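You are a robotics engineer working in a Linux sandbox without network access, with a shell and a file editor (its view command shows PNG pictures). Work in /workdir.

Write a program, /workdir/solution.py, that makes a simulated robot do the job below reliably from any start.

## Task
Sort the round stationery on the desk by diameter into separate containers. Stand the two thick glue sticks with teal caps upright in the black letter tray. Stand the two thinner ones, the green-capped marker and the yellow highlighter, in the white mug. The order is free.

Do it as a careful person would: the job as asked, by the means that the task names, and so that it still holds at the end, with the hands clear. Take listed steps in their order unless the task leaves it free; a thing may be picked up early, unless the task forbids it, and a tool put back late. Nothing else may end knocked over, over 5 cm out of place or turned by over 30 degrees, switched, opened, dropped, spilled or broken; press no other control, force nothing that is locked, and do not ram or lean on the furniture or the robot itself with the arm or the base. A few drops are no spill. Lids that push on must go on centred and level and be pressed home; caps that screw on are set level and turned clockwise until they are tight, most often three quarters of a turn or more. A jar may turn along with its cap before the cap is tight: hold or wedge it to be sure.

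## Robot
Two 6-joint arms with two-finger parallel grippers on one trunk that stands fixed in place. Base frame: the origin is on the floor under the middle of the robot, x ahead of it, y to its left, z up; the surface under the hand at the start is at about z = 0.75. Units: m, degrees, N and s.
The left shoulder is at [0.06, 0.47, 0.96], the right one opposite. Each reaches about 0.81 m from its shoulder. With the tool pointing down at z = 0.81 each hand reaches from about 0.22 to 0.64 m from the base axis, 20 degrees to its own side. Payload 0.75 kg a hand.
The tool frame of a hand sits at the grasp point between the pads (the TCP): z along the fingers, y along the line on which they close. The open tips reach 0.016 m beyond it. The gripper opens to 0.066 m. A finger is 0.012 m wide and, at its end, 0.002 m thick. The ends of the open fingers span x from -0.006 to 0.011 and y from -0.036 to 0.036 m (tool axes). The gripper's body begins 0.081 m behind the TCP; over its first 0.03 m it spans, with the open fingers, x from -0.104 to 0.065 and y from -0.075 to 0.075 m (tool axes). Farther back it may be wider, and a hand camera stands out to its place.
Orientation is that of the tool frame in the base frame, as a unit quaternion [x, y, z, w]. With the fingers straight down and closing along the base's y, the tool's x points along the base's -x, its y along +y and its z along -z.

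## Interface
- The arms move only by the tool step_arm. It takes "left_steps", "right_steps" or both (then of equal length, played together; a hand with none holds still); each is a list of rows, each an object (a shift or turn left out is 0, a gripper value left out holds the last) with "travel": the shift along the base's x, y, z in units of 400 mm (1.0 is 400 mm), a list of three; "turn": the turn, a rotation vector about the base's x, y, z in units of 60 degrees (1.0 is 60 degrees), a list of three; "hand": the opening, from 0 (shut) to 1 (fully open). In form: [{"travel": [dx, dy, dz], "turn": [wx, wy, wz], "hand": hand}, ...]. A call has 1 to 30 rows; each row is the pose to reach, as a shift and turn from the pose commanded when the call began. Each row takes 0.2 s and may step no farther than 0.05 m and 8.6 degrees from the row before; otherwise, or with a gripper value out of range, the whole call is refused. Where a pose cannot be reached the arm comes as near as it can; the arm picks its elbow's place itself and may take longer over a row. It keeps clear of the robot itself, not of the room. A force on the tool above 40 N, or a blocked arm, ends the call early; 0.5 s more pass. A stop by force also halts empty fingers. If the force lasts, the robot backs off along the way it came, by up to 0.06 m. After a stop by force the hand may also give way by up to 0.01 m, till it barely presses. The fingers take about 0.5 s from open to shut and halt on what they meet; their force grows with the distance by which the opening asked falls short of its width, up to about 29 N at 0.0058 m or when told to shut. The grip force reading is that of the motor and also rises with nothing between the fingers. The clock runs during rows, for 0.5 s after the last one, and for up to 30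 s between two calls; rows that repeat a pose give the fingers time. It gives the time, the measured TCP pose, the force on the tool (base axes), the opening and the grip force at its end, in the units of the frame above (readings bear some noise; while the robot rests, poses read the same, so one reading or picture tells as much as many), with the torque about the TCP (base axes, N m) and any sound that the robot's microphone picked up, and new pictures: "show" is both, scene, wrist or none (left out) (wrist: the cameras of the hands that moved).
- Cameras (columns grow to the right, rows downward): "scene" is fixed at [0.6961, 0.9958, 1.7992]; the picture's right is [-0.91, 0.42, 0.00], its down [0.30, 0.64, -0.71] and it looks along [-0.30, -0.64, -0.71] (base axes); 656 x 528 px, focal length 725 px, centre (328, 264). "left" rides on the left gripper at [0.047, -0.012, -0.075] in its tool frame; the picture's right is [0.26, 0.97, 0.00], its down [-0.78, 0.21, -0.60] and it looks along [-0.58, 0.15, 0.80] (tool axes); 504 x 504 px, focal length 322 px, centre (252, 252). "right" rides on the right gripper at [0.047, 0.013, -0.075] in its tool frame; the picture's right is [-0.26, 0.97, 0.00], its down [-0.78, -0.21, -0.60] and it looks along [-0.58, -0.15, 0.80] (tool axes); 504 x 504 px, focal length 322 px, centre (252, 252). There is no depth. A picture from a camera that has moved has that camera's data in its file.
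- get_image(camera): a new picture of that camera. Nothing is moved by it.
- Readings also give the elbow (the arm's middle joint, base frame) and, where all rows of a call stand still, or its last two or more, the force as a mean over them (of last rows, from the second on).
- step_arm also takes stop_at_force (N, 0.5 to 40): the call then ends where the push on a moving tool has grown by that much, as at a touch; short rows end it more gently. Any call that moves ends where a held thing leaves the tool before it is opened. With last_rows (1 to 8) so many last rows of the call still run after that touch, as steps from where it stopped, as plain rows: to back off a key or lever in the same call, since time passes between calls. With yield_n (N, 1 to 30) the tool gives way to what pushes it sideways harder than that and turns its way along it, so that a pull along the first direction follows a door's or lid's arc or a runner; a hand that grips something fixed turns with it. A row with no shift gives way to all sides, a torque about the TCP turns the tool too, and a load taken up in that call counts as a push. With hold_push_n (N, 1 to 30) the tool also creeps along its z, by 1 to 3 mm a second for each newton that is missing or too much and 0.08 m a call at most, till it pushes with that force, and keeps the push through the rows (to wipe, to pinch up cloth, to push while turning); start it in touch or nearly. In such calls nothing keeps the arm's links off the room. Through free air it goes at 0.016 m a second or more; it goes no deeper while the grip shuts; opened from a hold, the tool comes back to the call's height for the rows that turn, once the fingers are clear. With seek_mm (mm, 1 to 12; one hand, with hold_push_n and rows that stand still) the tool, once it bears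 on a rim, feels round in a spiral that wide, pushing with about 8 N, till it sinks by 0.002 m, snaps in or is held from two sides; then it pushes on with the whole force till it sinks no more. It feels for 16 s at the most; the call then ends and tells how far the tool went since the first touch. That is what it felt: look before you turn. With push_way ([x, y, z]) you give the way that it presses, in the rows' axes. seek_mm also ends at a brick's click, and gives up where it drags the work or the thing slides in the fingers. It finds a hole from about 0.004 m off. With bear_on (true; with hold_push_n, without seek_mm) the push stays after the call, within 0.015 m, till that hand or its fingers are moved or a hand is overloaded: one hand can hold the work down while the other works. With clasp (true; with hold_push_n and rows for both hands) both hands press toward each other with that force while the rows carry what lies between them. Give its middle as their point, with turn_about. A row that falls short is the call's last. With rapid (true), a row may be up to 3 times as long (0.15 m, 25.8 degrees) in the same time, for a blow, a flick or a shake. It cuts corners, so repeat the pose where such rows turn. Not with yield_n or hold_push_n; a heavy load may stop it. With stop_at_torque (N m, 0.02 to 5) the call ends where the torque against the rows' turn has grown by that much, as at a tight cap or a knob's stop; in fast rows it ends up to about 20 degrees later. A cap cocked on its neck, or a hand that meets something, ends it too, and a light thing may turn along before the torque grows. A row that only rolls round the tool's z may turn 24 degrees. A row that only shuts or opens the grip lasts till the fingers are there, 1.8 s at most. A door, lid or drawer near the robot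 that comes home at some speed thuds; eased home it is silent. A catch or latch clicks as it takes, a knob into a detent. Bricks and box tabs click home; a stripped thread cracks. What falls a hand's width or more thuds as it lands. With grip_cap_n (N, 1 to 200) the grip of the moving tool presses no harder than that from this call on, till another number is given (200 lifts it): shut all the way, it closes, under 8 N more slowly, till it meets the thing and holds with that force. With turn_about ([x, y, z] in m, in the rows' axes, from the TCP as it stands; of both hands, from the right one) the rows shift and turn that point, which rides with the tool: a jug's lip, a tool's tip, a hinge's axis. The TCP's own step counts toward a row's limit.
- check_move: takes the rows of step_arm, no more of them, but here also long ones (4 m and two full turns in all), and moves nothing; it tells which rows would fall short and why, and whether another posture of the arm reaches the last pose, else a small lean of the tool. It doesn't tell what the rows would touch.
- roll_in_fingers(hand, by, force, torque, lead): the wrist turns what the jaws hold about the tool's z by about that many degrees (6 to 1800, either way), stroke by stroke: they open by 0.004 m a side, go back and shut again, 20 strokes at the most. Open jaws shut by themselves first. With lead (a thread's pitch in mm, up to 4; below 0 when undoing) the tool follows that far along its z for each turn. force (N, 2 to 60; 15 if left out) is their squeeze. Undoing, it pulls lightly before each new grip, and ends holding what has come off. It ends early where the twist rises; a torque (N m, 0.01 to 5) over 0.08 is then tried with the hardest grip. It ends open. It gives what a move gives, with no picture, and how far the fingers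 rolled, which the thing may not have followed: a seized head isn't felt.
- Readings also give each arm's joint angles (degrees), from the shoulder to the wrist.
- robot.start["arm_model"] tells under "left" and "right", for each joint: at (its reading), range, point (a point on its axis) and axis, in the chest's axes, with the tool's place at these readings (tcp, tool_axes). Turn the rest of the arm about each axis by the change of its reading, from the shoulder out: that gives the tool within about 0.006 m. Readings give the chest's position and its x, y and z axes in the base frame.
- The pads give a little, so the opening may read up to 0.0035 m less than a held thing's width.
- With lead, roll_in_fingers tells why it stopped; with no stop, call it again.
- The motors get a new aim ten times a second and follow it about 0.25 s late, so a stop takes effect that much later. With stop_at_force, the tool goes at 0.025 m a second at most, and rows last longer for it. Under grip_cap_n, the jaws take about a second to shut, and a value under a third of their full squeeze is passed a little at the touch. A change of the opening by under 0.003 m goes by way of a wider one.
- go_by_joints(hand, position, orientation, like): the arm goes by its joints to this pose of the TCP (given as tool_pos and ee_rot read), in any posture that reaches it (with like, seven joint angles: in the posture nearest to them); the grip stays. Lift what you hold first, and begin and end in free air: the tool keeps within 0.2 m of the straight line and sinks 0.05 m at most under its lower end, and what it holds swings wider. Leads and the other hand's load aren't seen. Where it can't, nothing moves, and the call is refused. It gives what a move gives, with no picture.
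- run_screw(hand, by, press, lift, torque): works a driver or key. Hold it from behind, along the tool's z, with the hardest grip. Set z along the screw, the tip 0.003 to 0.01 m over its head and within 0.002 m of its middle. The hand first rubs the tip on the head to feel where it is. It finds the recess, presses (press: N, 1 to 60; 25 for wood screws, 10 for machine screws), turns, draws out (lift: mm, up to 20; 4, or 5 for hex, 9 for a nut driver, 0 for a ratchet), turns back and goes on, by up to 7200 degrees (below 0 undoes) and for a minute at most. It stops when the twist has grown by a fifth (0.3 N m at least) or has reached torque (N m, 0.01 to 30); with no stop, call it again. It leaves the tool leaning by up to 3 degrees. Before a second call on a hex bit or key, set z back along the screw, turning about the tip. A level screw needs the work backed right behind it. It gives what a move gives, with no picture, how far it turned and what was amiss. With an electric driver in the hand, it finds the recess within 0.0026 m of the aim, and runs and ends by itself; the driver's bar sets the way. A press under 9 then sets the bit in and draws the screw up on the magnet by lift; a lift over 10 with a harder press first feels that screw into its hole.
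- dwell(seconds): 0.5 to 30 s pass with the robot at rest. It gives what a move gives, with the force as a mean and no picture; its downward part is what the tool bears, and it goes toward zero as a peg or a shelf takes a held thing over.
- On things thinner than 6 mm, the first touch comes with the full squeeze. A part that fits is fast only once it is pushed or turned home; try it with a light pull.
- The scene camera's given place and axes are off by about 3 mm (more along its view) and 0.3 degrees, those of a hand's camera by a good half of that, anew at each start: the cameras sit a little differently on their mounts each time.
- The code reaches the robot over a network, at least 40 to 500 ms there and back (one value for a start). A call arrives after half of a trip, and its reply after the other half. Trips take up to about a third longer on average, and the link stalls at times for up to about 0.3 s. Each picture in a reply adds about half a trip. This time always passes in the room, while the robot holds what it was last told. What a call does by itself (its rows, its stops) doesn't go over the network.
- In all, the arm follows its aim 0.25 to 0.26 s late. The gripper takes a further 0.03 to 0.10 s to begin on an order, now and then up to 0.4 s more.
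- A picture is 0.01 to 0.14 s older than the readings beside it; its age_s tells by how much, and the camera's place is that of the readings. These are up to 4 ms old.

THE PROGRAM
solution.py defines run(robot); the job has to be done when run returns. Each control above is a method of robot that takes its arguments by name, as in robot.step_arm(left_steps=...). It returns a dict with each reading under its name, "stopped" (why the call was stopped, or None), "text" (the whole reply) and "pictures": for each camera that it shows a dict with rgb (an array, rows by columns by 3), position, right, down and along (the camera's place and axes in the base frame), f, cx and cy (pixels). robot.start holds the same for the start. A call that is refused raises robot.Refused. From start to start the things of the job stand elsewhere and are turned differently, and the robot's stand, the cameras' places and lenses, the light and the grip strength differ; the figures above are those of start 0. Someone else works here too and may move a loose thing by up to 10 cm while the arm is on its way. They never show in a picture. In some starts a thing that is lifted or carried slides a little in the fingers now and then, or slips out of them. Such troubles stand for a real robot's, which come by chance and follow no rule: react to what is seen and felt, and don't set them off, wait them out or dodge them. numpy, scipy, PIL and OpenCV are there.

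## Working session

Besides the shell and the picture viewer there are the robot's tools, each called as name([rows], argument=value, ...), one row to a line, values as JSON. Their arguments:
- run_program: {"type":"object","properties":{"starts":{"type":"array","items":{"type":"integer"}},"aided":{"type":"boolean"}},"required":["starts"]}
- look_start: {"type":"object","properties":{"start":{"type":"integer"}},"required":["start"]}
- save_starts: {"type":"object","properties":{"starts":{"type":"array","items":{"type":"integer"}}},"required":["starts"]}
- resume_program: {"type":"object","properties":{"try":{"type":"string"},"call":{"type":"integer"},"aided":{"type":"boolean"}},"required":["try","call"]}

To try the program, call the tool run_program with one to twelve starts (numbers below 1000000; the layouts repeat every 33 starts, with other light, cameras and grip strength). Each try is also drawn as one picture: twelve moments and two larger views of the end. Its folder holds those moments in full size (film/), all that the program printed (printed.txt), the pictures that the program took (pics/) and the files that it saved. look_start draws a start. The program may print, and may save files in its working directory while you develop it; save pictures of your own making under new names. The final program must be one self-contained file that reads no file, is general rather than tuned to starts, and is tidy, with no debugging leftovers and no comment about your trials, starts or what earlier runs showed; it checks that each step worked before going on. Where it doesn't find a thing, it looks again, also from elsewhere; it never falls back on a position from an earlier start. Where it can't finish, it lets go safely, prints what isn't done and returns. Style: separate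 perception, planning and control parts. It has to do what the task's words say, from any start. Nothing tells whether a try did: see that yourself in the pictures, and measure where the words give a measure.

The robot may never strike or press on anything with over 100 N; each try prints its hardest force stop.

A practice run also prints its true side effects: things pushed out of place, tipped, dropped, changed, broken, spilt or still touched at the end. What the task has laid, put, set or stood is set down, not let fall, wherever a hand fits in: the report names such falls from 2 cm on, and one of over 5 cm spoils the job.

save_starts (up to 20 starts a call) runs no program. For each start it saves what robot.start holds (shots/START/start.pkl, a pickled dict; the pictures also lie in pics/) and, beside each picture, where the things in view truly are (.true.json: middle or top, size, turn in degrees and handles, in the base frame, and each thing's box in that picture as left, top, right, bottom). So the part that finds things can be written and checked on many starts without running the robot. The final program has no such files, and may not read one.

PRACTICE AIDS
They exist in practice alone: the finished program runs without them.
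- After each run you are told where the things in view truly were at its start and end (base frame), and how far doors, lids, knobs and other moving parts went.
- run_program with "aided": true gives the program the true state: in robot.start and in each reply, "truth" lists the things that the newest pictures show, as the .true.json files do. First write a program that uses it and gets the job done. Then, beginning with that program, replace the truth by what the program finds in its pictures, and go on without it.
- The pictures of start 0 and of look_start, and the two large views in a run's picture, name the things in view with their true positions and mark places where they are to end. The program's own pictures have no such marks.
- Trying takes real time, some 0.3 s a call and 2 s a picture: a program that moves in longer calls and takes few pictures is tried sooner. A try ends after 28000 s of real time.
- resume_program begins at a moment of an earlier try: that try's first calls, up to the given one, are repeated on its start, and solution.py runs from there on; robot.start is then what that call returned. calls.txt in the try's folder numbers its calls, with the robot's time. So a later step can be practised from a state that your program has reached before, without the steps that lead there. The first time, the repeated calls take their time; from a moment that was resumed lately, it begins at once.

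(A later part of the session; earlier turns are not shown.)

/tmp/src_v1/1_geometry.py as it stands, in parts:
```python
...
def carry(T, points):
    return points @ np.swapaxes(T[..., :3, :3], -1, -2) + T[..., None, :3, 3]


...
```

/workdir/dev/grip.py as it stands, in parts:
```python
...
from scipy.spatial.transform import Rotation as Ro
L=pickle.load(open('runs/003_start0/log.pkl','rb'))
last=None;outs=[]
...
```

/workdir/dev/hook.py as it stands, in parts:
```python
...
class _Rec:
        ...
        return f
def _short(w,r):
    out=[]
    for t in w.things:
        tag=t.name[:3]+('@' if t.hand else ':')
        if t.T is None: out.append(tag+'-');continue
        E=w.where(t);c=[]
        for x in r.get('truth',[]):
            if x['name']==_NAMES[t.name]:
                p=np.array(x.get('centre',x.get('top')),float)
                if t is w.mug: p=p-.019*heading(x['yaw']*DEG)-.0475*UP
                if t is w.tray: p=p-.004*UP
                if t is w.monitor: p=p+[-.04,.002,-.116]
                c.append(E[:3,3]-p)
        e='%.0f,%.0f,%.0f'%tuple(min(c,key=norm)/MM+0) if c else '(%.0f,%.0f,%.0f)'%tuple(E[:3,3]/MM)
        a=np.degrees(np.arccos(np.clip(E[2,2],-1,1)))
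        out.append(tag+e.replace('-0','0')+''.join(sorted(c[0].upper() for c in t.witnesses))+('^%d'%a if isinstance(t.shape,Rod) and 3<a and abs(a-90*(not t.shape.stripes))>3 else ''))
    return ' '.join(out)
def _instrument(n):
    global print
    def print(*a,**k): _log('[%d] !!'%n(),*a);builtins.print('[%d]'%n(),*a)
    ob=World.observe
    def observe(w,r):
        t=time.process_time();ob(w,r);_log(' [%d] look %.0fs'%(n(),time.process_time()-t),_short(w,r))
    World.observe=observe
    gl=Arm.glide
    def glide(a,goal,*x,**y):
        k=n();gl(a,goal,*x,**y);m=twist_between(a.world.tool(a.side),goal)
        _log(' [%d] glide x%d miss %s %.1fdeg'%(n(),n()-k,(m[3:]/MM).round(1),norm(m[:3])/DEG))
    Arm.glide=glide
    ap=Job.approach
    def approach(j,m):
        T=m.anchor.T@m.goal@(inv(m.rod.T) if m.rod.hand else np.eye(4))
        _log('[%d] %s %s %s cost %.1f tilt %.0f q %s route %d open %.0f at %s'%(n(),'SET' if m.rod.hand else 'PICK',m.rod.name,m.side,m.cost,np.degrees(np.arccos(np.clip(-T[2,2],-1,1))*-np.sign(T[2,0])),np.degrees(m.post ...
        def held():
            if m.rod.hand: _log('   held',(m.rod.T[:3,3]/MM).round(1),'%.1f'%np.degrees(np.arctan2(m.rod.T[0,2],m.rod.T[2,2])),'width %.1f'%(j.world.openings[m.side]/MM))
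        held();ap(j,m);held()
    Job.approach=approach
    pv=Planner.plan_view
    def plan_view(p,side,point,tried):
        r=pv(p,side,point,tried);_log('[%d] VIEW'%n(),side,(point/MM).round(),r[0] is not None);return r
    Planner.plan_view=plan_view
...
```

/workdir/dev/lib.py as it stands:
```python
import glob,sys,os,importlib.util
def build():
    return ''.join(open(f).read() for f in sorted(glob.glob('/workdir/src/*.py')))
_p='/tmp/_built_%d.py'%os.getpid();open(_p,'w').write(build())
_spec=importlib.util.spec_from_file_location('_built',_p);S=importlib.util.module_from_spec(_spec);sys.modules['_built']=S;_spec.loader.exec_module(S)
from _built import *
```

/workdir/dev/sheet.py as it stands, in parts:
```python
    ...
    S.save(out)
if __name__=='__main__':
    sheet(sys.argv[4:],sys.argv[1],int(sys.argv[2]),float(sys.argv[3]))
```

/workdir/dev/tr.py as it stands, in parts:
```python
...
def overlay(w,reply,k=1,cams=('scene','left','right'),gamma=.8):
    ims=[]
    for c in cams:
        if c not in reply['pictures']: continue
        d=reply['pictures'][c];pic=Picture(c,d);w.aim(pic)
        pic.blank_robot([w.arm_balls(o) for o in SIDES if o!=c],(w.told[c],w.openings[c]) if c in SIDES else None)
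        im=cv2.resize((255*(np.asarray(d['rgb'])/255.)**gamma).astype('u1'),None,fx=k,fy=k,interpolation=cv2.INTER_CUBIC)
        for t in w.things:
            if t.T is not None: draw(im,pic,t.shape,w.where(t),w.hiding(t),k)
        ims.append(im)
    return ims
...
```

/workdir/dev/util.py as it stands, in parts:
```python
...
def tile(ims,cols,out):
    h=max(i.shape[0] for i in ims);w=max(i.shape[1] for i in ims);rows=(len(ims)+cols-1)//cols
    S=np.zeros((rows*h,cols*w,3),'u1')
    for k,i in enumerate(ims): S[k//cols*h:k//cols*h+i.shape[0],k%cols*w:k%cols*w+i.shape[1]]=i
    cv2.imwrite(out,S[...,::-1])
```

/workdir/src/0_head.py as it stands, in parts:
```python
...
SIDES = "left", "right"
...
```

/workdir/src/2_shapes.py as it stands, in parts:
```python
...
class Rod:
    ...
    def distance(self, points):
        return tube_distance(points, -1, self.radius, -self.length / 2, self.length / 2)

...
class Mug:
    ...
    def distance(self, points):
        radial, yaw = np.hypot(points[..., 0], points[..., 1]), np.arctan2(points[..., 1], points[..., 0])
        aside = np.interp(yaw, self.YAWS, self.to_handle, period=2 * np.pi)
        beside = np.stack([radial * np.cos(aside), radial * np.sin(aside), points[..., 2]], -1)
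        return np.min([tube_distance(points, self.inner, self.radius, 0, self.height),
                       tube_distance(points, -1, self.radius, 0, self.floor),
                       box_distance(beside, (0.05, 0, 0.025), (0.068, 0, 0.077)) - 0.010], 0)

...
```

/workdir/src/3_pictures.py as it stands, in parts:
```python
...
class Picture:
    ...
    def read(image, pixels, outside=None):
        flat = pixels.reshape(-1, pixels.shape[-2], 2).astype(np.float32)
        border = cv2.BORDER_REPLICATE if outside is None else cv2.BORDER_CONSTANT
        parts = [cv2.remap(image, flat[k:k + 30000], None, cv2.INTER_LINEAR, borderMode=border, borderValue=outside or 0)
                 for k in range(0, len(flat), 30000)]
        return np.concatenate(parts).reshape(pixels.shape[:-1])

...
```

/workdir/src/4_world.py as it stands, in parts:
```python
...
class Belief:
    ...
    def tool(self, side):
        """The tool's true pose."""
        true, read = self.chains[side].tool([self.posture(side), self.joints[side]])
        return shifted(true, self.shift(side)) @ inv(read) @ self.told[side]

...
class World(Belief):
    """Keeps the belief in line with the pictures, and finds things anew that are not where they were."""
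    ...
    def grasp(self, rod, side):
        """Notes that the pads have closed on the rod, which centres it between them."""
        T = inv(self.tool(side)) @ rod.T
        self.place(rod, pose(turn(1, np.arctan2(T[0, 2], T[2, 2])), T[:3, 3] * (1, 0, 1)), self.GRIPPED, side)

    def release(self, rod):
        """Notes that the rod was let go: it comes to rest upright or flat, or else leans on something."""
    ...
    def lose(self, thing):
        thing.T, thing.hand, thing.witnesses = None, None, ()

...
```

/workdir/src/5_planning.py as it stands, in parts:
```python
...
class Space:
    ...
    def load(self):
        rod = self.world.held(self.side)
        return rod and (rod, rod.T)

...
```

```bash
cd /workdir; cut -c1-150 runs/010_start1/trace.txt | sed -n 3,42p; echo ==== 2;  cut -c1-150 runs/010_start2/trace.txt | sed -n 1,62p; echo === 3;  cut -c1-150 runs/010_start3/trace.txt | sed -n 10,34p
```

```text
[6] PICK first glue stick left cost 1.6 tilt 23 q [ 50  36  71   5  51 -12] route 1 open 46 at [438  -8 832] in first glue stick
 [8] look 1s mug:-3,-2,1LRS mar:-4,-3,0S hig:-2,-3,0RS fir:-2,-2,1LRS sec:-2,-2,1RS let:1,-2,0S mon:-1,-1,0LRS
 [10] glide x2 miss [-0.5  0.7 -0.7] 0.3deg
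 [11] look 0s mug:-3,-2,1LRS mar:-4,-3,0 hig:-2,-3,0RS fir:-2,-2,1LRS sec:-2,-2,1S let:1,-2,0S mon:-1,-1,0LRS
 [12] glide x1 miss [1.3 1.3 0.7] 0.4deg
 [13] look 0s mug:-4,-1,1LRS mar:-4,-3,0 hig:-2,-3,0RS fir:-2,-2,1L sec:-2,-2,1S let:1,-2,0S mon:-1,0,0LRS
 [15] glide x1 miss [2.2 1.1 9.6] 0.9deg
 [16] look 0s mug:-4,-1,1RS mar:-4,-3,0 hig:-2,-3,0RS fir@-2,-2,0L sec:-3,-2,1RS let:0,-2,0RS mon:-1,0,0LRS
[16] SET first glue stick left cost 0.5 tilt 21 q [ 13   1 109  22  61 -71] route 1 open 44 at [418 323 836] in letter tray
   held [15.7  0.1 30.6] -158.5 width 23.9
 [18] look 1s mug:-4,-1,1LRS mar:-4,-3,0S hig:-2,-3,0RS fir@-2,-2,1L sec:-3,-2,1RS let:0,-2,0LRS mon:-1,0,0LRS
 [21] glide x3 miss [ 0.  -0.4 -1.4] 0.5deg
 [22] look 1s mug:-4,-1,1LRS mar:-4,-3,0S hig:-2,-3,0RS fir@1,-16,-1L^38 sec:-3,-2,1RS let:0,-2,0RS mon:-1,0,0LRS
 [24] glide x2 miss [0.5 1.  0.4] 0.4deg
 [25] look 0s mug:-4,-1,1RS mar:-4,-3,0S hig:-2,-2,0RS fir@0,-12,-22L sec:-3,-2,1RS let:0,-2,0RS mon:-1,0,0RS
 [26] glide x1 miss [0.8 0.5 1.3] 0.3deg
   held [-0.8 -0.  49.7] 162.7 width 23.9
 [28] glide x1 miss [1.6 1.4 1. ] 1.0deg
 [29] look 2s mug:-4,-1,1RS mar:-4,-3,0S hig:-2,-2,0RS fir:-4,-2,-1LS^89 sec:-3,-2,1RS let:0,-2,0RS mon:-1,0,0RS
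[30] PICK first glue stick left cost 2.7 tilt -15 q [ 35  30  79  -9  83 -36] route 1 open 46 at [432 275 770] in first glue stick
 [32] look 1s mug:-4,-1,1RS mar:-4,-2,0S hig:-2,-2,0RS fir:-4,-3,-1LS^89 sec:-2,-2,1RS let:0,-2,0RS mon:-1,0,0RS
 [33] glide x1 miss [-0.9 -0.1 -0.3] 0.3deg
 [34] look 1s mug:-3,-1,1RS mar:-4,-2,0S hig:-2,-2,0RS fir:-4,-3,-1L^89 sec:-2,-2,1RS let:1,-2,0RS mon:0,0,0RS
 [35] glide x1 miss [-1.   1.1 -0.4] 0.1deg
 [36] look 0s mug:-3,-1,1RS mar:-4,-2,0S hig:-2,-3,0RS fir:-4,-2,-1L^90 sec:-2,-2,1R let:1,-2,0S mon:0,0,0RS
 [38] glide x1 miss [-0.2 -0.4  2.9] 0.7deg
 [39] look 1s mug:-3,-1,1RS mar:-4,-2,0S hig:-2,-3,0RS fir@-4,-2,0^89 sec:-2,-2,1RS let:1,-2,0RS mon:0,0,0RS
[39] SET first glue stick left cost 1.1 tilt 75 q [   4   38   80   55  116 -132] route 2 open 44 at [420 298 835] in letter tray
   held [31.7 -0.  11.2] -104.9 width 23.3
 [42] look 0s mug:-3,-1,1RS mar:-4,-2,0LS hig:-2,-2,0RS fir@-2,0,0 sec:-2,-2,1RS let:(418,326,750)RS mon:0,0,0RS
[42] VIEW right [418. 296. 951.] False
[42] VIEW right [418. 296. 951.] False
 [44] glide x2 miss [ 0.1  0.2 -0.3] 0.7deg
 [45] look 1s mug:-3,-1,1RS mar:-4,-2,0S hig:-2,-3,0RS fir@-1,1,0 sec:-2,-2,0LRS let:(418,326,750)LRS mon:0,0,0RS
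 [46] glide x1 miss [-0.2  0.9 -0.9] 0.3deg
 [47] look 1s mug:-3,-1,1RS mar:-4,-2,0S hig:-2,-3,0RS fir@-1,1,-1 sec:-2,-2,1LRS let:(418,326,750)LRS mon:0,0,0RS
   held [31.7  0.  11.2] -104.9 width 23.3
 [49] glide x1 miss [ 1.1  0.9 -1.2] 0.5deg
 [50] look 2s mug:-4,-2,1RS mar:-4,-3,0LS hig:-2,-3,0RS fir:-1,2,0 sec:-3,-2,1LRS let:0,-2,0RS mon:-1,0,0RS
[51] PICK second glue stick left cost 1.6 tilt 15 q [ 42  32  74  15  67 -68] route 2 open 46 at [417  74 832] in second glue stick
==== 2
 [0] look 6s mug:-2,-25,1S mar:-3,-21,0S hig:-2,-32,0S fir:1,-20,0S sec:-1,-19,0S let:1,-14,0S mon:3,-23,0S
 [5] look 4s mug:-1,-22,1S mar:-3,-19,0S hig:-2,-28,0S fir:1,-17,1LRS sec:-1,-17,0S let:2,-15,0LRS mon:3,-20,0RS
[6] PICK first glue stick left cost 1.1 tilt 30 q [ 45  33  78  28  50 -60] route 1 open 46 at [411 -16 832] in first glue stick
 [8] look 2s mug:-3,-17,1 mar:-4,-14,0LS hig:-12,-50,16S^60 fir:-1,-12,1LRS sec:-3,-13,0S let:0,-11,0S mon:2,-14,0LRS
 [11] glide x3 miss [ 0.7 -0.5  0.3] 0.5deg
 [12] look 1s mug:-3,-17,1 mar:-4,-14,0LS hig:-12,-50,15S^59 fir:-1,-12,1LRS sec:-3,-13,0S let:1,-11,0S mon:2,-14,0LRS
 [14] glide x2 miss [-0.7  0.1 -1.1] 0.2deg
 [15] look 1s mug:-3,-16,1 mar:-4,-13,0S hig:-12,-50,15S^59 fir:-2,-12,1LR sec:-3,-12,0S let:0,-11,0S mon:1,-14,0RS
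 [17] glide x1 miss [0.6 1.4 1.6] 0.2deg
 [18] look 1s mug:-3,-15,1LS mar:-4,-13,0S hig:-12,-49,15^59 fir@-2,-12,2L^6 sec:-2,-12,0S let:1,-11,0RS mon:2,-13,0RS
[18] SET first glue stick left cost 0.5 tilt 24 q [ 17  -8 120  26  64 -84] route 1 open 44 at [345 296 842] in letter tray
   held [21.4  0.1 34.4] -156.1 width 23.0
 [20] look 0s mug:-2,-14,1LS mar:-3,-12,0S hig:-12,-49,14S^59 fir@0,-11,2L sec:-2,-11,0S let:1,-11,0LRS mon:1,-13,0RS
 [23] glide x3 miss [0.4 0.2 0.9] 0.3deg
 [24] look 1s mug:-2,-14,1LS mar:-3,-12,0 hig:-12,-49,14S^59 fir@0,-11,1L sec:-2,-11,0S let:1,-11,0RS mon:1,-13,0RS
 [26] glide x2 miss [-0.7  1.  -1.8] 0.4deg
 [27] look 1s mug:-2,-14,1LS mar:-3,-12,0S hig:-12,-49,14S^59 fir@0,-11,0L sec:-2,-11,0S let:1,-11,0RS mon:1,-13,0RS
   held [21.5  0.1 34.7] -155.6 width 23.0
 [29] glide x1 miss [-1.8 -1.1 -2.2] 0.2deg
 [30] look 1s mug:-2,-14,1LS mar:-3,-12,0S hig:-12,-49,14S^59 fir:-1,-11,1L sec:-2,-12,0LS let:1,-11,0LRS mon:2,-13,0LRS
[31] PICK second glue stick left cost 2.2 tilt 23 q [ 51  25  88  24  60 -80] route 1 open 46 at [298  15 832] in second glue stick
 [33] look 2s mug:-2,-13,0L mar:-2,-11,0LS hig:-1,-13,0S fir:0,-10,1S sec:-1,-11,0LS let:2,-10,0S mon:1,-13,0RS
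 [35] glide x2 miss [-0.5 -0.1  0.7] 0.1deg
 [36] look 1s mug:-1,-13,0LS mar:-2,-11,0LS hig:-1,-13,0S fir:0,-10,1S sec:-1,-11,0L let:2,-10,0S mon:1,-13,0RS
 [38] glide x2 miss [-1.6  0.8 -0.2] 0.3deg
 [39] look 0s mug:-1,-13,0LS mar:-1,-11,0LS hig:-1,-12,0S fir:1,-10,1S sec:-1,-11,0L let:2,-10,0S mon:1,-13,0RS
 [41] glide x1 miss [2.1 0.7 4. ] 0.4deg
 [42] look 1s mug:-1,-13,0S mar:-1,-11,0LS hig:-1,-12,0 fir:1,-10,1S sec@-10,-27,-9L^37 let:2,-10,0RS mon:1,-13,0RS
[42] SET second glue stick left cost 1.7 tilt -16 q [ 46  12  90 -13  86 -57] route 2 open 44 at [362 214 847] in letter tray
   held [ 1.5 -0.2 47.8] 164.5 width 23.1
 [45] look 1s mug:-1,-12,0S mar:-1,-11,0 hig:-1,-12,0S fir:1,-11,1LS sec@-3,-19,-27L let:2,-10,0LRS mon:1,-13,0RS
 [46] glide x1 miss [-0.8  0.3  0. ] 0.4deg
 [47] look 1s mug:-1,-12,0S mar:-1,-11,0 hig:-1,-12,0S fir:1,-11,1S sec@-2,-19,-28L let:2,-10,0RS mon:1,-13,0RS
 [48] glide x1 miss [ 0.3  1.6 -0.1] 0.1deg
 [49] look 0s mug:-1,-12,0S mar:-1,-11,0 hig:-1,-12,0S fir:1,-11,1S sec@-2,-19,-29L let:2,-10,0RS mon:1,-13,0RS
   held [-0.8 -0.1 56.6] 163.7 width 23.0
 [51] glide x1 miss [ 0.2  1.1 -0.5] 0.5deg
 [52] look 1s mug:-1,-12,0S mar:-1,-11,0L hig:0,-12,0S fir:2,-11,1S sec:2,-12,-1LS^90 let:3,-12,0LRS mon:2,-13,0RS
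[53] PICK second glue stick left cost 6.6 tilt -15 q [ 50  22  93 -12  76 -48] route 1 open 46 at [359 189 770] in second glue stick
 [55] look 1s mug:-1,-12,0S mar:-1,-11,0L hig:0,-12,0S fir:2,-11,1S sec:2,-11,-1LS^90 let:3,-12,0LRS mon:2,-13,0RS
 [56] glide x1 miss [-0.9  0.4 -0.6] 0.3deg
 [57] look 0s mug:-1,-12,0S mar:-1,-11,0 hig:0,-12,0S fir:2,-11,1S sec:2,-11,-1L^90 let:3,-12,0RS mon:2,-13,0RS
 [58] glide x1 miss [-0.1  0.1 -0.3] 0.1deg
 [59] look 0s mug:-1,-12,0S mar:-1,-11,0S hig:0,-11,0S fir:2,-11,1S sec:2,-11,-1L^90 let:3,-12,0S mon:2,-13,0RS
 [61] glide x1 miss [ 1.1 -1.1  2.6] 0.4deg
 [62] look 3s mug:-1,-12,0S mar:0,-10,0 hig:0,-11,0S fir:5,-13,1S sec@1,-11,-1L^90 let:4,-10,0RS mon:2,-13,0RS
[62] SET second glue stick left cost 4.2 tilt 76 q [   2   25  109   34  115 -156] route 2 open 44 at [294 351 816] in letter tray
   held [12.5  0.3  8.5] -104.4 width 23.4
 [65] look 1s mug:-1,-12,0S mar:0,-10,0S hig:0,-11,0S fir:59,-57,-127 sec@0,-9,2L let:(343,304,750)RS mon:2,-13,0RS
 [67] glide x2 miss [-1.1  0.9  0.6] 0.4deg
 [68] look 1s mug:-1,-12,0S mar:-1,-10,0S hig:0,-11,0S fir:- sec@2,-9,1L let:(343,304,750)LRS mon:1,-13,0RS
 [70] glide x2 miss [-0.5 -0.6 -2.2] 0.2deg
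 [71] look 1s mug:-1,-12,0S mar:-1,-10,0S hig:0,-11,0S fir:- sec@3,-10,0L let:(343,304,750)LRS mon:1,-13,0RS
   held [12.6  0.1  7.9] -104.9 width 23.4
 [73] glide x1 miss [-0.5  0.5 -1.7] 0.1deg
 [74] look 0s mug:-1,-12,0S mar:-1,-10,0S hig:0,-11,0S fir:- sec:3,-10,0 let:(343,304,750)S mon:1,-13,0RS
 [77] look 1s mug:-1,-12,0S mar:-1,-10,0S hig:0,-11,0S fir:2,-11,0S sec:1,-10,0S let:3,-10,0LRS mon:1,-13,0RS
[77] VIEW right [ 249. -353.  778.] True
 [80] look 1s mug:-1,-12,0S mar:-1,-10,0S hig:-2,-11,0RS fir:2,-11,0S sec:1,-9,0S let:3,-10,0LS mon:0,-12,0RS
[81] PICK highlighter right cost 6.7 tilt 22 q [ 47   3 123 -10  75 157] route 1 open 39 at [ 258 -315  768] in highlighter
 [83] look 1s mug:-2,-12,0S mar:-2,-10,0S hig:-2,-10,0RS fir:1,-10,0S sec:1,-9,0S let:2,-10,0LS mon:0,-12,0S
 [84] glide x1 miss [ 1.1 -0.6 -0.8] 0.3deg
=== 3
 [16] glide x1 miss [-1.1 -1.9  6.5] 0.7deg
 [17] look 1s mug:-1,-3,1RS mar:0,-5,0S hig:1,-3,0LRS fir@0,-3,1L sec:1,-3,0RS let:0,-2,0RS mon:3,-1,0RS
[17] SET first glue stick left cost 0.6 tilt 27 q [ -4  -6 119  29  58 -78] route 1 open 44 at [412 414 838] in letter tray
   held [20.8 -0.  30. ] -152.8 width 23.0
 [19] look 1s mug:0,-3,1RS mar:0,-5,0S hig:2,-3,0RS fir@1,-3,2L sec:1,-2,0LRS let:1,-2,0LRS mon:3,-1,0RS
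 [22] glide x3 miss [0.9 1.6 0.3] 0.8deg
 [23] look 0s mug:0,-3,1RS mar:0,-5,0S hig:2,-3,0RS fir@2,-2,1L sec:1,-2,0RS let:1,-2,0RS mon:3,-1,0RS
 [25] glide x2 miss [-1.4  0.6 -2.5] 0.3deg
 [26] look 0s mug:0,-3,1RS mar:0,-5,0S hig:2,-3,0RS fir@1,-3,2L sec:1,-2,0RS let:1,-2,0RS mon:3,-1,0RS
 [27] glide x1 miss [-2.5 -0.2 -1.9] 0.6deg
   held [21.4 -0.1 31.6] -152.9 width 23.0
 [29] glide x1 miss [-2.1 -0.2 -0.3] 0.4deg
 [30] look 1s mug:0,-2,1RS mar:1,-5,0S hig:2,-2,0RS fir:1,-1,1LS sec:2,-2,0R let:1,-2,0LRS mon:3,0,0RS
[31] PICK second glue stick left cost 2.2 tilt 8 q [ 47  32  73   8  72 -75] route 1 open 46 at [381  71 832] in second glue stick
 [33] look 0s mug:0,-2,1RS mar:1,-4,0LS hig:2,-2,0RS fir:1,-1,1S sec:2,-2,0LR let:1,-2,0RS mon:3,0,0RS
 [34] glide x1 miss [-0.5 -0.1 -0.3] 0.2deg
 [35] look 0s mug:0,-2,1LRS mar:1,-4,0L hig:2,-2,0RS fir:1,-1,1S sec:2,-2,1LR let:1,-2,0S mon:3,0,0RS
 [36] glide x1 miss [ 0.9  1.6 -0. ] 0.3deg
 [37] look 1s mug:0,-2,1RS mar:1,-4,0L hig:2,-2,0RS fir:1,-1,1S sec:2,-2,1L let:2,-2,0S mon:3,0,0RS
 [39] glide x1 miss [0.8 0.4 4.2] 0.8deg
 [40] look 1s mug:0,-2,1RS mar:1,-4,0 hig:2,-2,0RS fir:1,-1,1S sec@1,-2,0 let:2,-2,0S mon:3,0,0RS
[40] SET second glue stick left cost 1.8 tilt 8 q [  14   -6  116    7   74 -123] route 1 open 44 at [340 379 832] in letter tray
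   held [ 9.1  0.  29.6] -172.4 width 23.4
 [42] look 1s mug:0,-2,1RS mar:1,-4,0S hig:2,-2,0RS fir:1,-1,1S sec@-4,-7,-1L^25 let:2,-2,0LRS mon:3,0,0RS
 [45] glide x3 miss [ 2.4 -2.6  2.8] 1.0deg
```

```bash
cd /workdir/dev; export OMP_NUM_THREADS=1; cat > replay.py <<'EOF'
from tr import *
import re,time,copy
np.set_printoptions(precision=2,suppress=True,linewidth=170)
_h=open('/workdir/dev/hook.py').read();exec(_h[_h.index('_NAMES='):_h.index('_LINES')]);exec(_h[_h.index('def _short'):_h.index('def _instrument')])
def rdir(run): return '/workdir/runs/'+run
def getlog(run): return pickle.load(open(rdir(run)+'/log.pkl','rb'))
def unpack(run,r):
    r=dict(r)
    if isinstance(r.get('pictures'),int):
        P=pickle.load(open(rdir(run)+'/look_%03d.pkl'%r['pictures'],'rb'))
        r['pictures']={c:{**p,'rgb':cv2.imdecode(np.frombuffer(p['rgb'],'u1'),1)} for c,p in P.items()}
    return r
def replay(run,upto=10**9,show=False,each=None,w=None,frm=0):
    """perception only; grasp and release are inferred from the calls"""
    L=getlog(run)
    if w is None:
        st=unpack(run,L[0][2]);w=World(st);w.observe({**st,'pictures':{'scene':st['pictures']['scene']}});w.lose(w.tray)
        if show: print(' [0]',_short(w,st))
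    for k,(n,a,r) in enumerate(L):
        if k<=frm or isinstance(r,str): continue
        if k>upto: break
        side=next((s for s in SIDES if s+'_steps' in a),None);rows=a.get('%s_steps'%side,[{}]);hands=[x['hand'] for x in rows if 'hand' in x]
        if hands and hands[-1]>0 and w.held(side): w.release(w.held(side))
        if isinstance(r['pictures'],int):
            r=unpack(run,r);t=time.process_time()
            if each and each(w,k,r): return w
            w.observe(r)
            if show: print(' [%d] %.0fs'%(k,time.process_time()-t),_short(w,r),flush=True)
        else: w.read(r)
        if hands and hands[-1]==0 and w.openings[side]>.008:
            tp=w.tool(side)[:3,3];rod=min([t for t in w.things if isinstance(t.shape,Rod) and t.T is not None],key=lambda t:t.shape.distance(carry(inv(t.T),tp[None]))[0]);w.grasp(rod,side)
        for s in SIDES:
            if w.held(s) and w.openings[s]<w.held(s).shape.radius: w.lose(w.held(s))
    return w
def reply(run,k): return unpack(run,getlog(run)[k][2])
if __name__=='__main__':
    replay(sys.argv[1],int(sys.argv[2]) if len(sys.argv)>2 else 10**9,True)
EOF
cat > t_held.py <<'EOF'
from replay import *
ims=[]
for run,ks in (('010_start1',(16,18,22)),('010_start2',(42,)),('010_start3',(40,42))):
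    def each(w,k,r):
        if k in ks:
            w.read(r);im=overlay(w,r,3,('left',))[0];ims.append(im[450:1350,300:1050])
        return k>=ks[-1]
    replay(run,each=each)
tile([cv2.resize(i,None,fx=.7,fy=.7,interpolation=cv2.INTER_AREA) for i in ims],3,'a.png')
EOF
python3 t_held.py
```

```text
(no output)
```

View /workdir/dev/a.png

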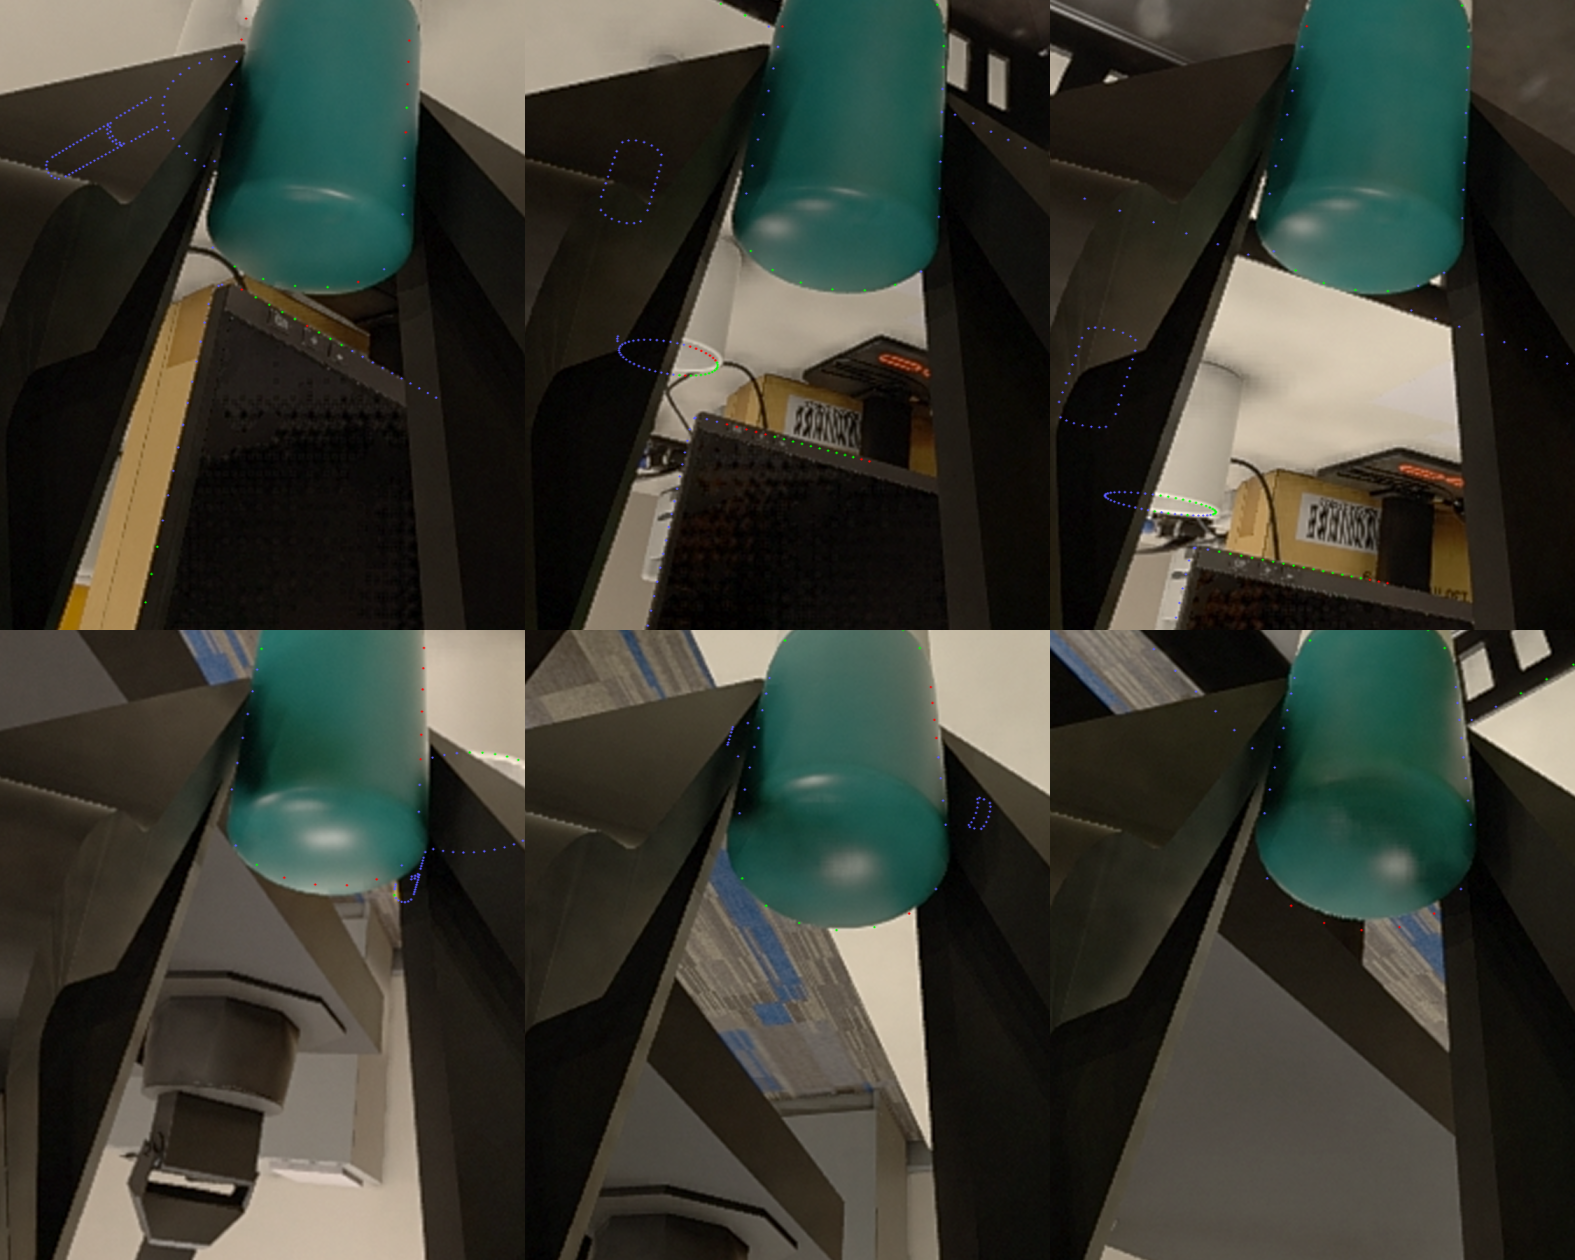

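```bash
cd /workdir/dev; export OMP_NUM_THREADS=1; cat > t_held.py <<'EOF'
from replay import *
ims=[]
for run,ks in (('010_start1',(16,22,39,65)),('010_start2',(42,65)),('010_start3',(42,)),('010_start7',(67,))):
    for k in ks:
        r=reply(run,k);ims.append(cv2.resize(r['pictures']['left']['rgb'][20:340,130:370],None,fx=1.6,fy=1.6,interpolation=cv2.INTER_CUBIC))
tile(ims,4,'a.png')
EOF
python3 t_held.py
```

```text
Traceback (most recent call last):
  File "/workdir/dev/t_held.py", line 5, in <module>
    r=reply(run,k);ims.append(cv2.resize(r['pictures']['left']['rgb'][20:340,130:370],None,fx=1.6,fy=1.6,interpolation=cv2.INTER_CUBIC))
                                         ~~~~~~~~~~~~~^^^^^^^^
KeyError: 'left'
```

View /workdir/dev/a.png

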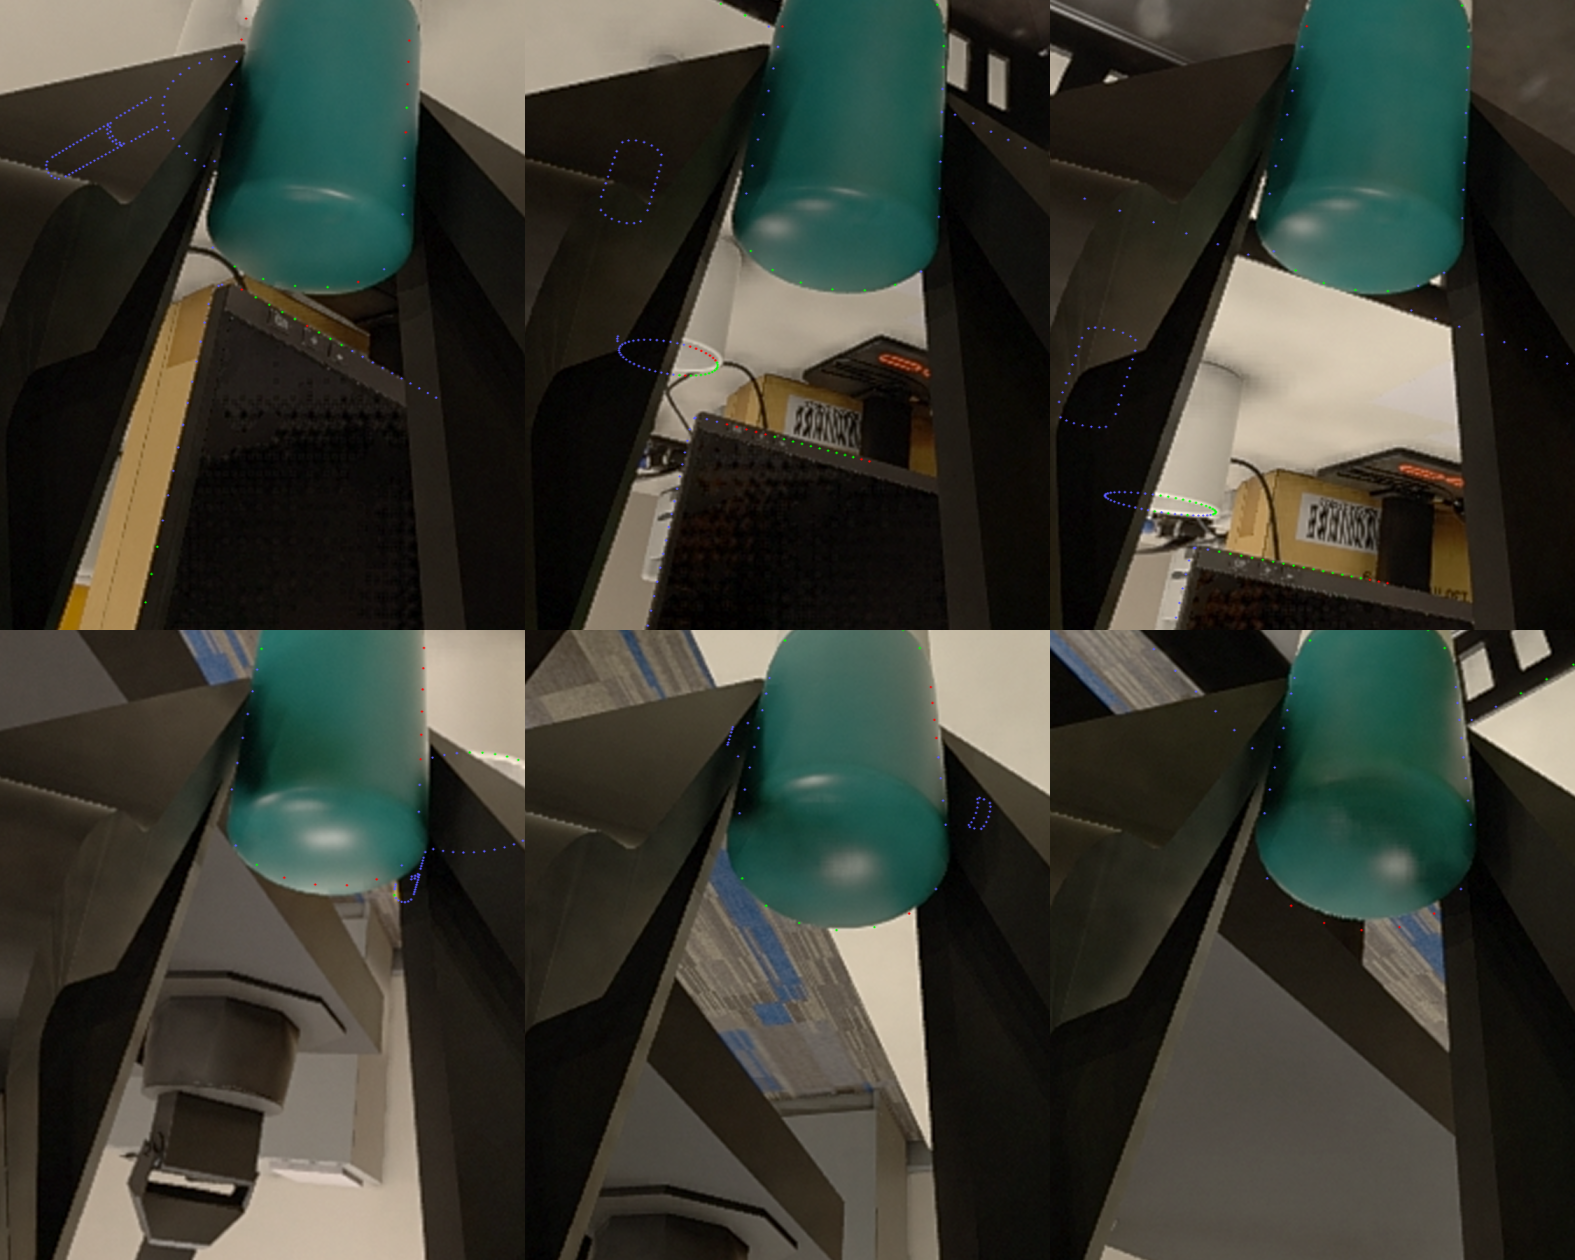

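```bash
cd /workdir/dev; export OMP_NUM_THREADS=1; sed -i 's/(16,22,39,65)/(16,22,39,62)/' t_held.py; python3 t_held.py && echo ok
```

```text
ok
```

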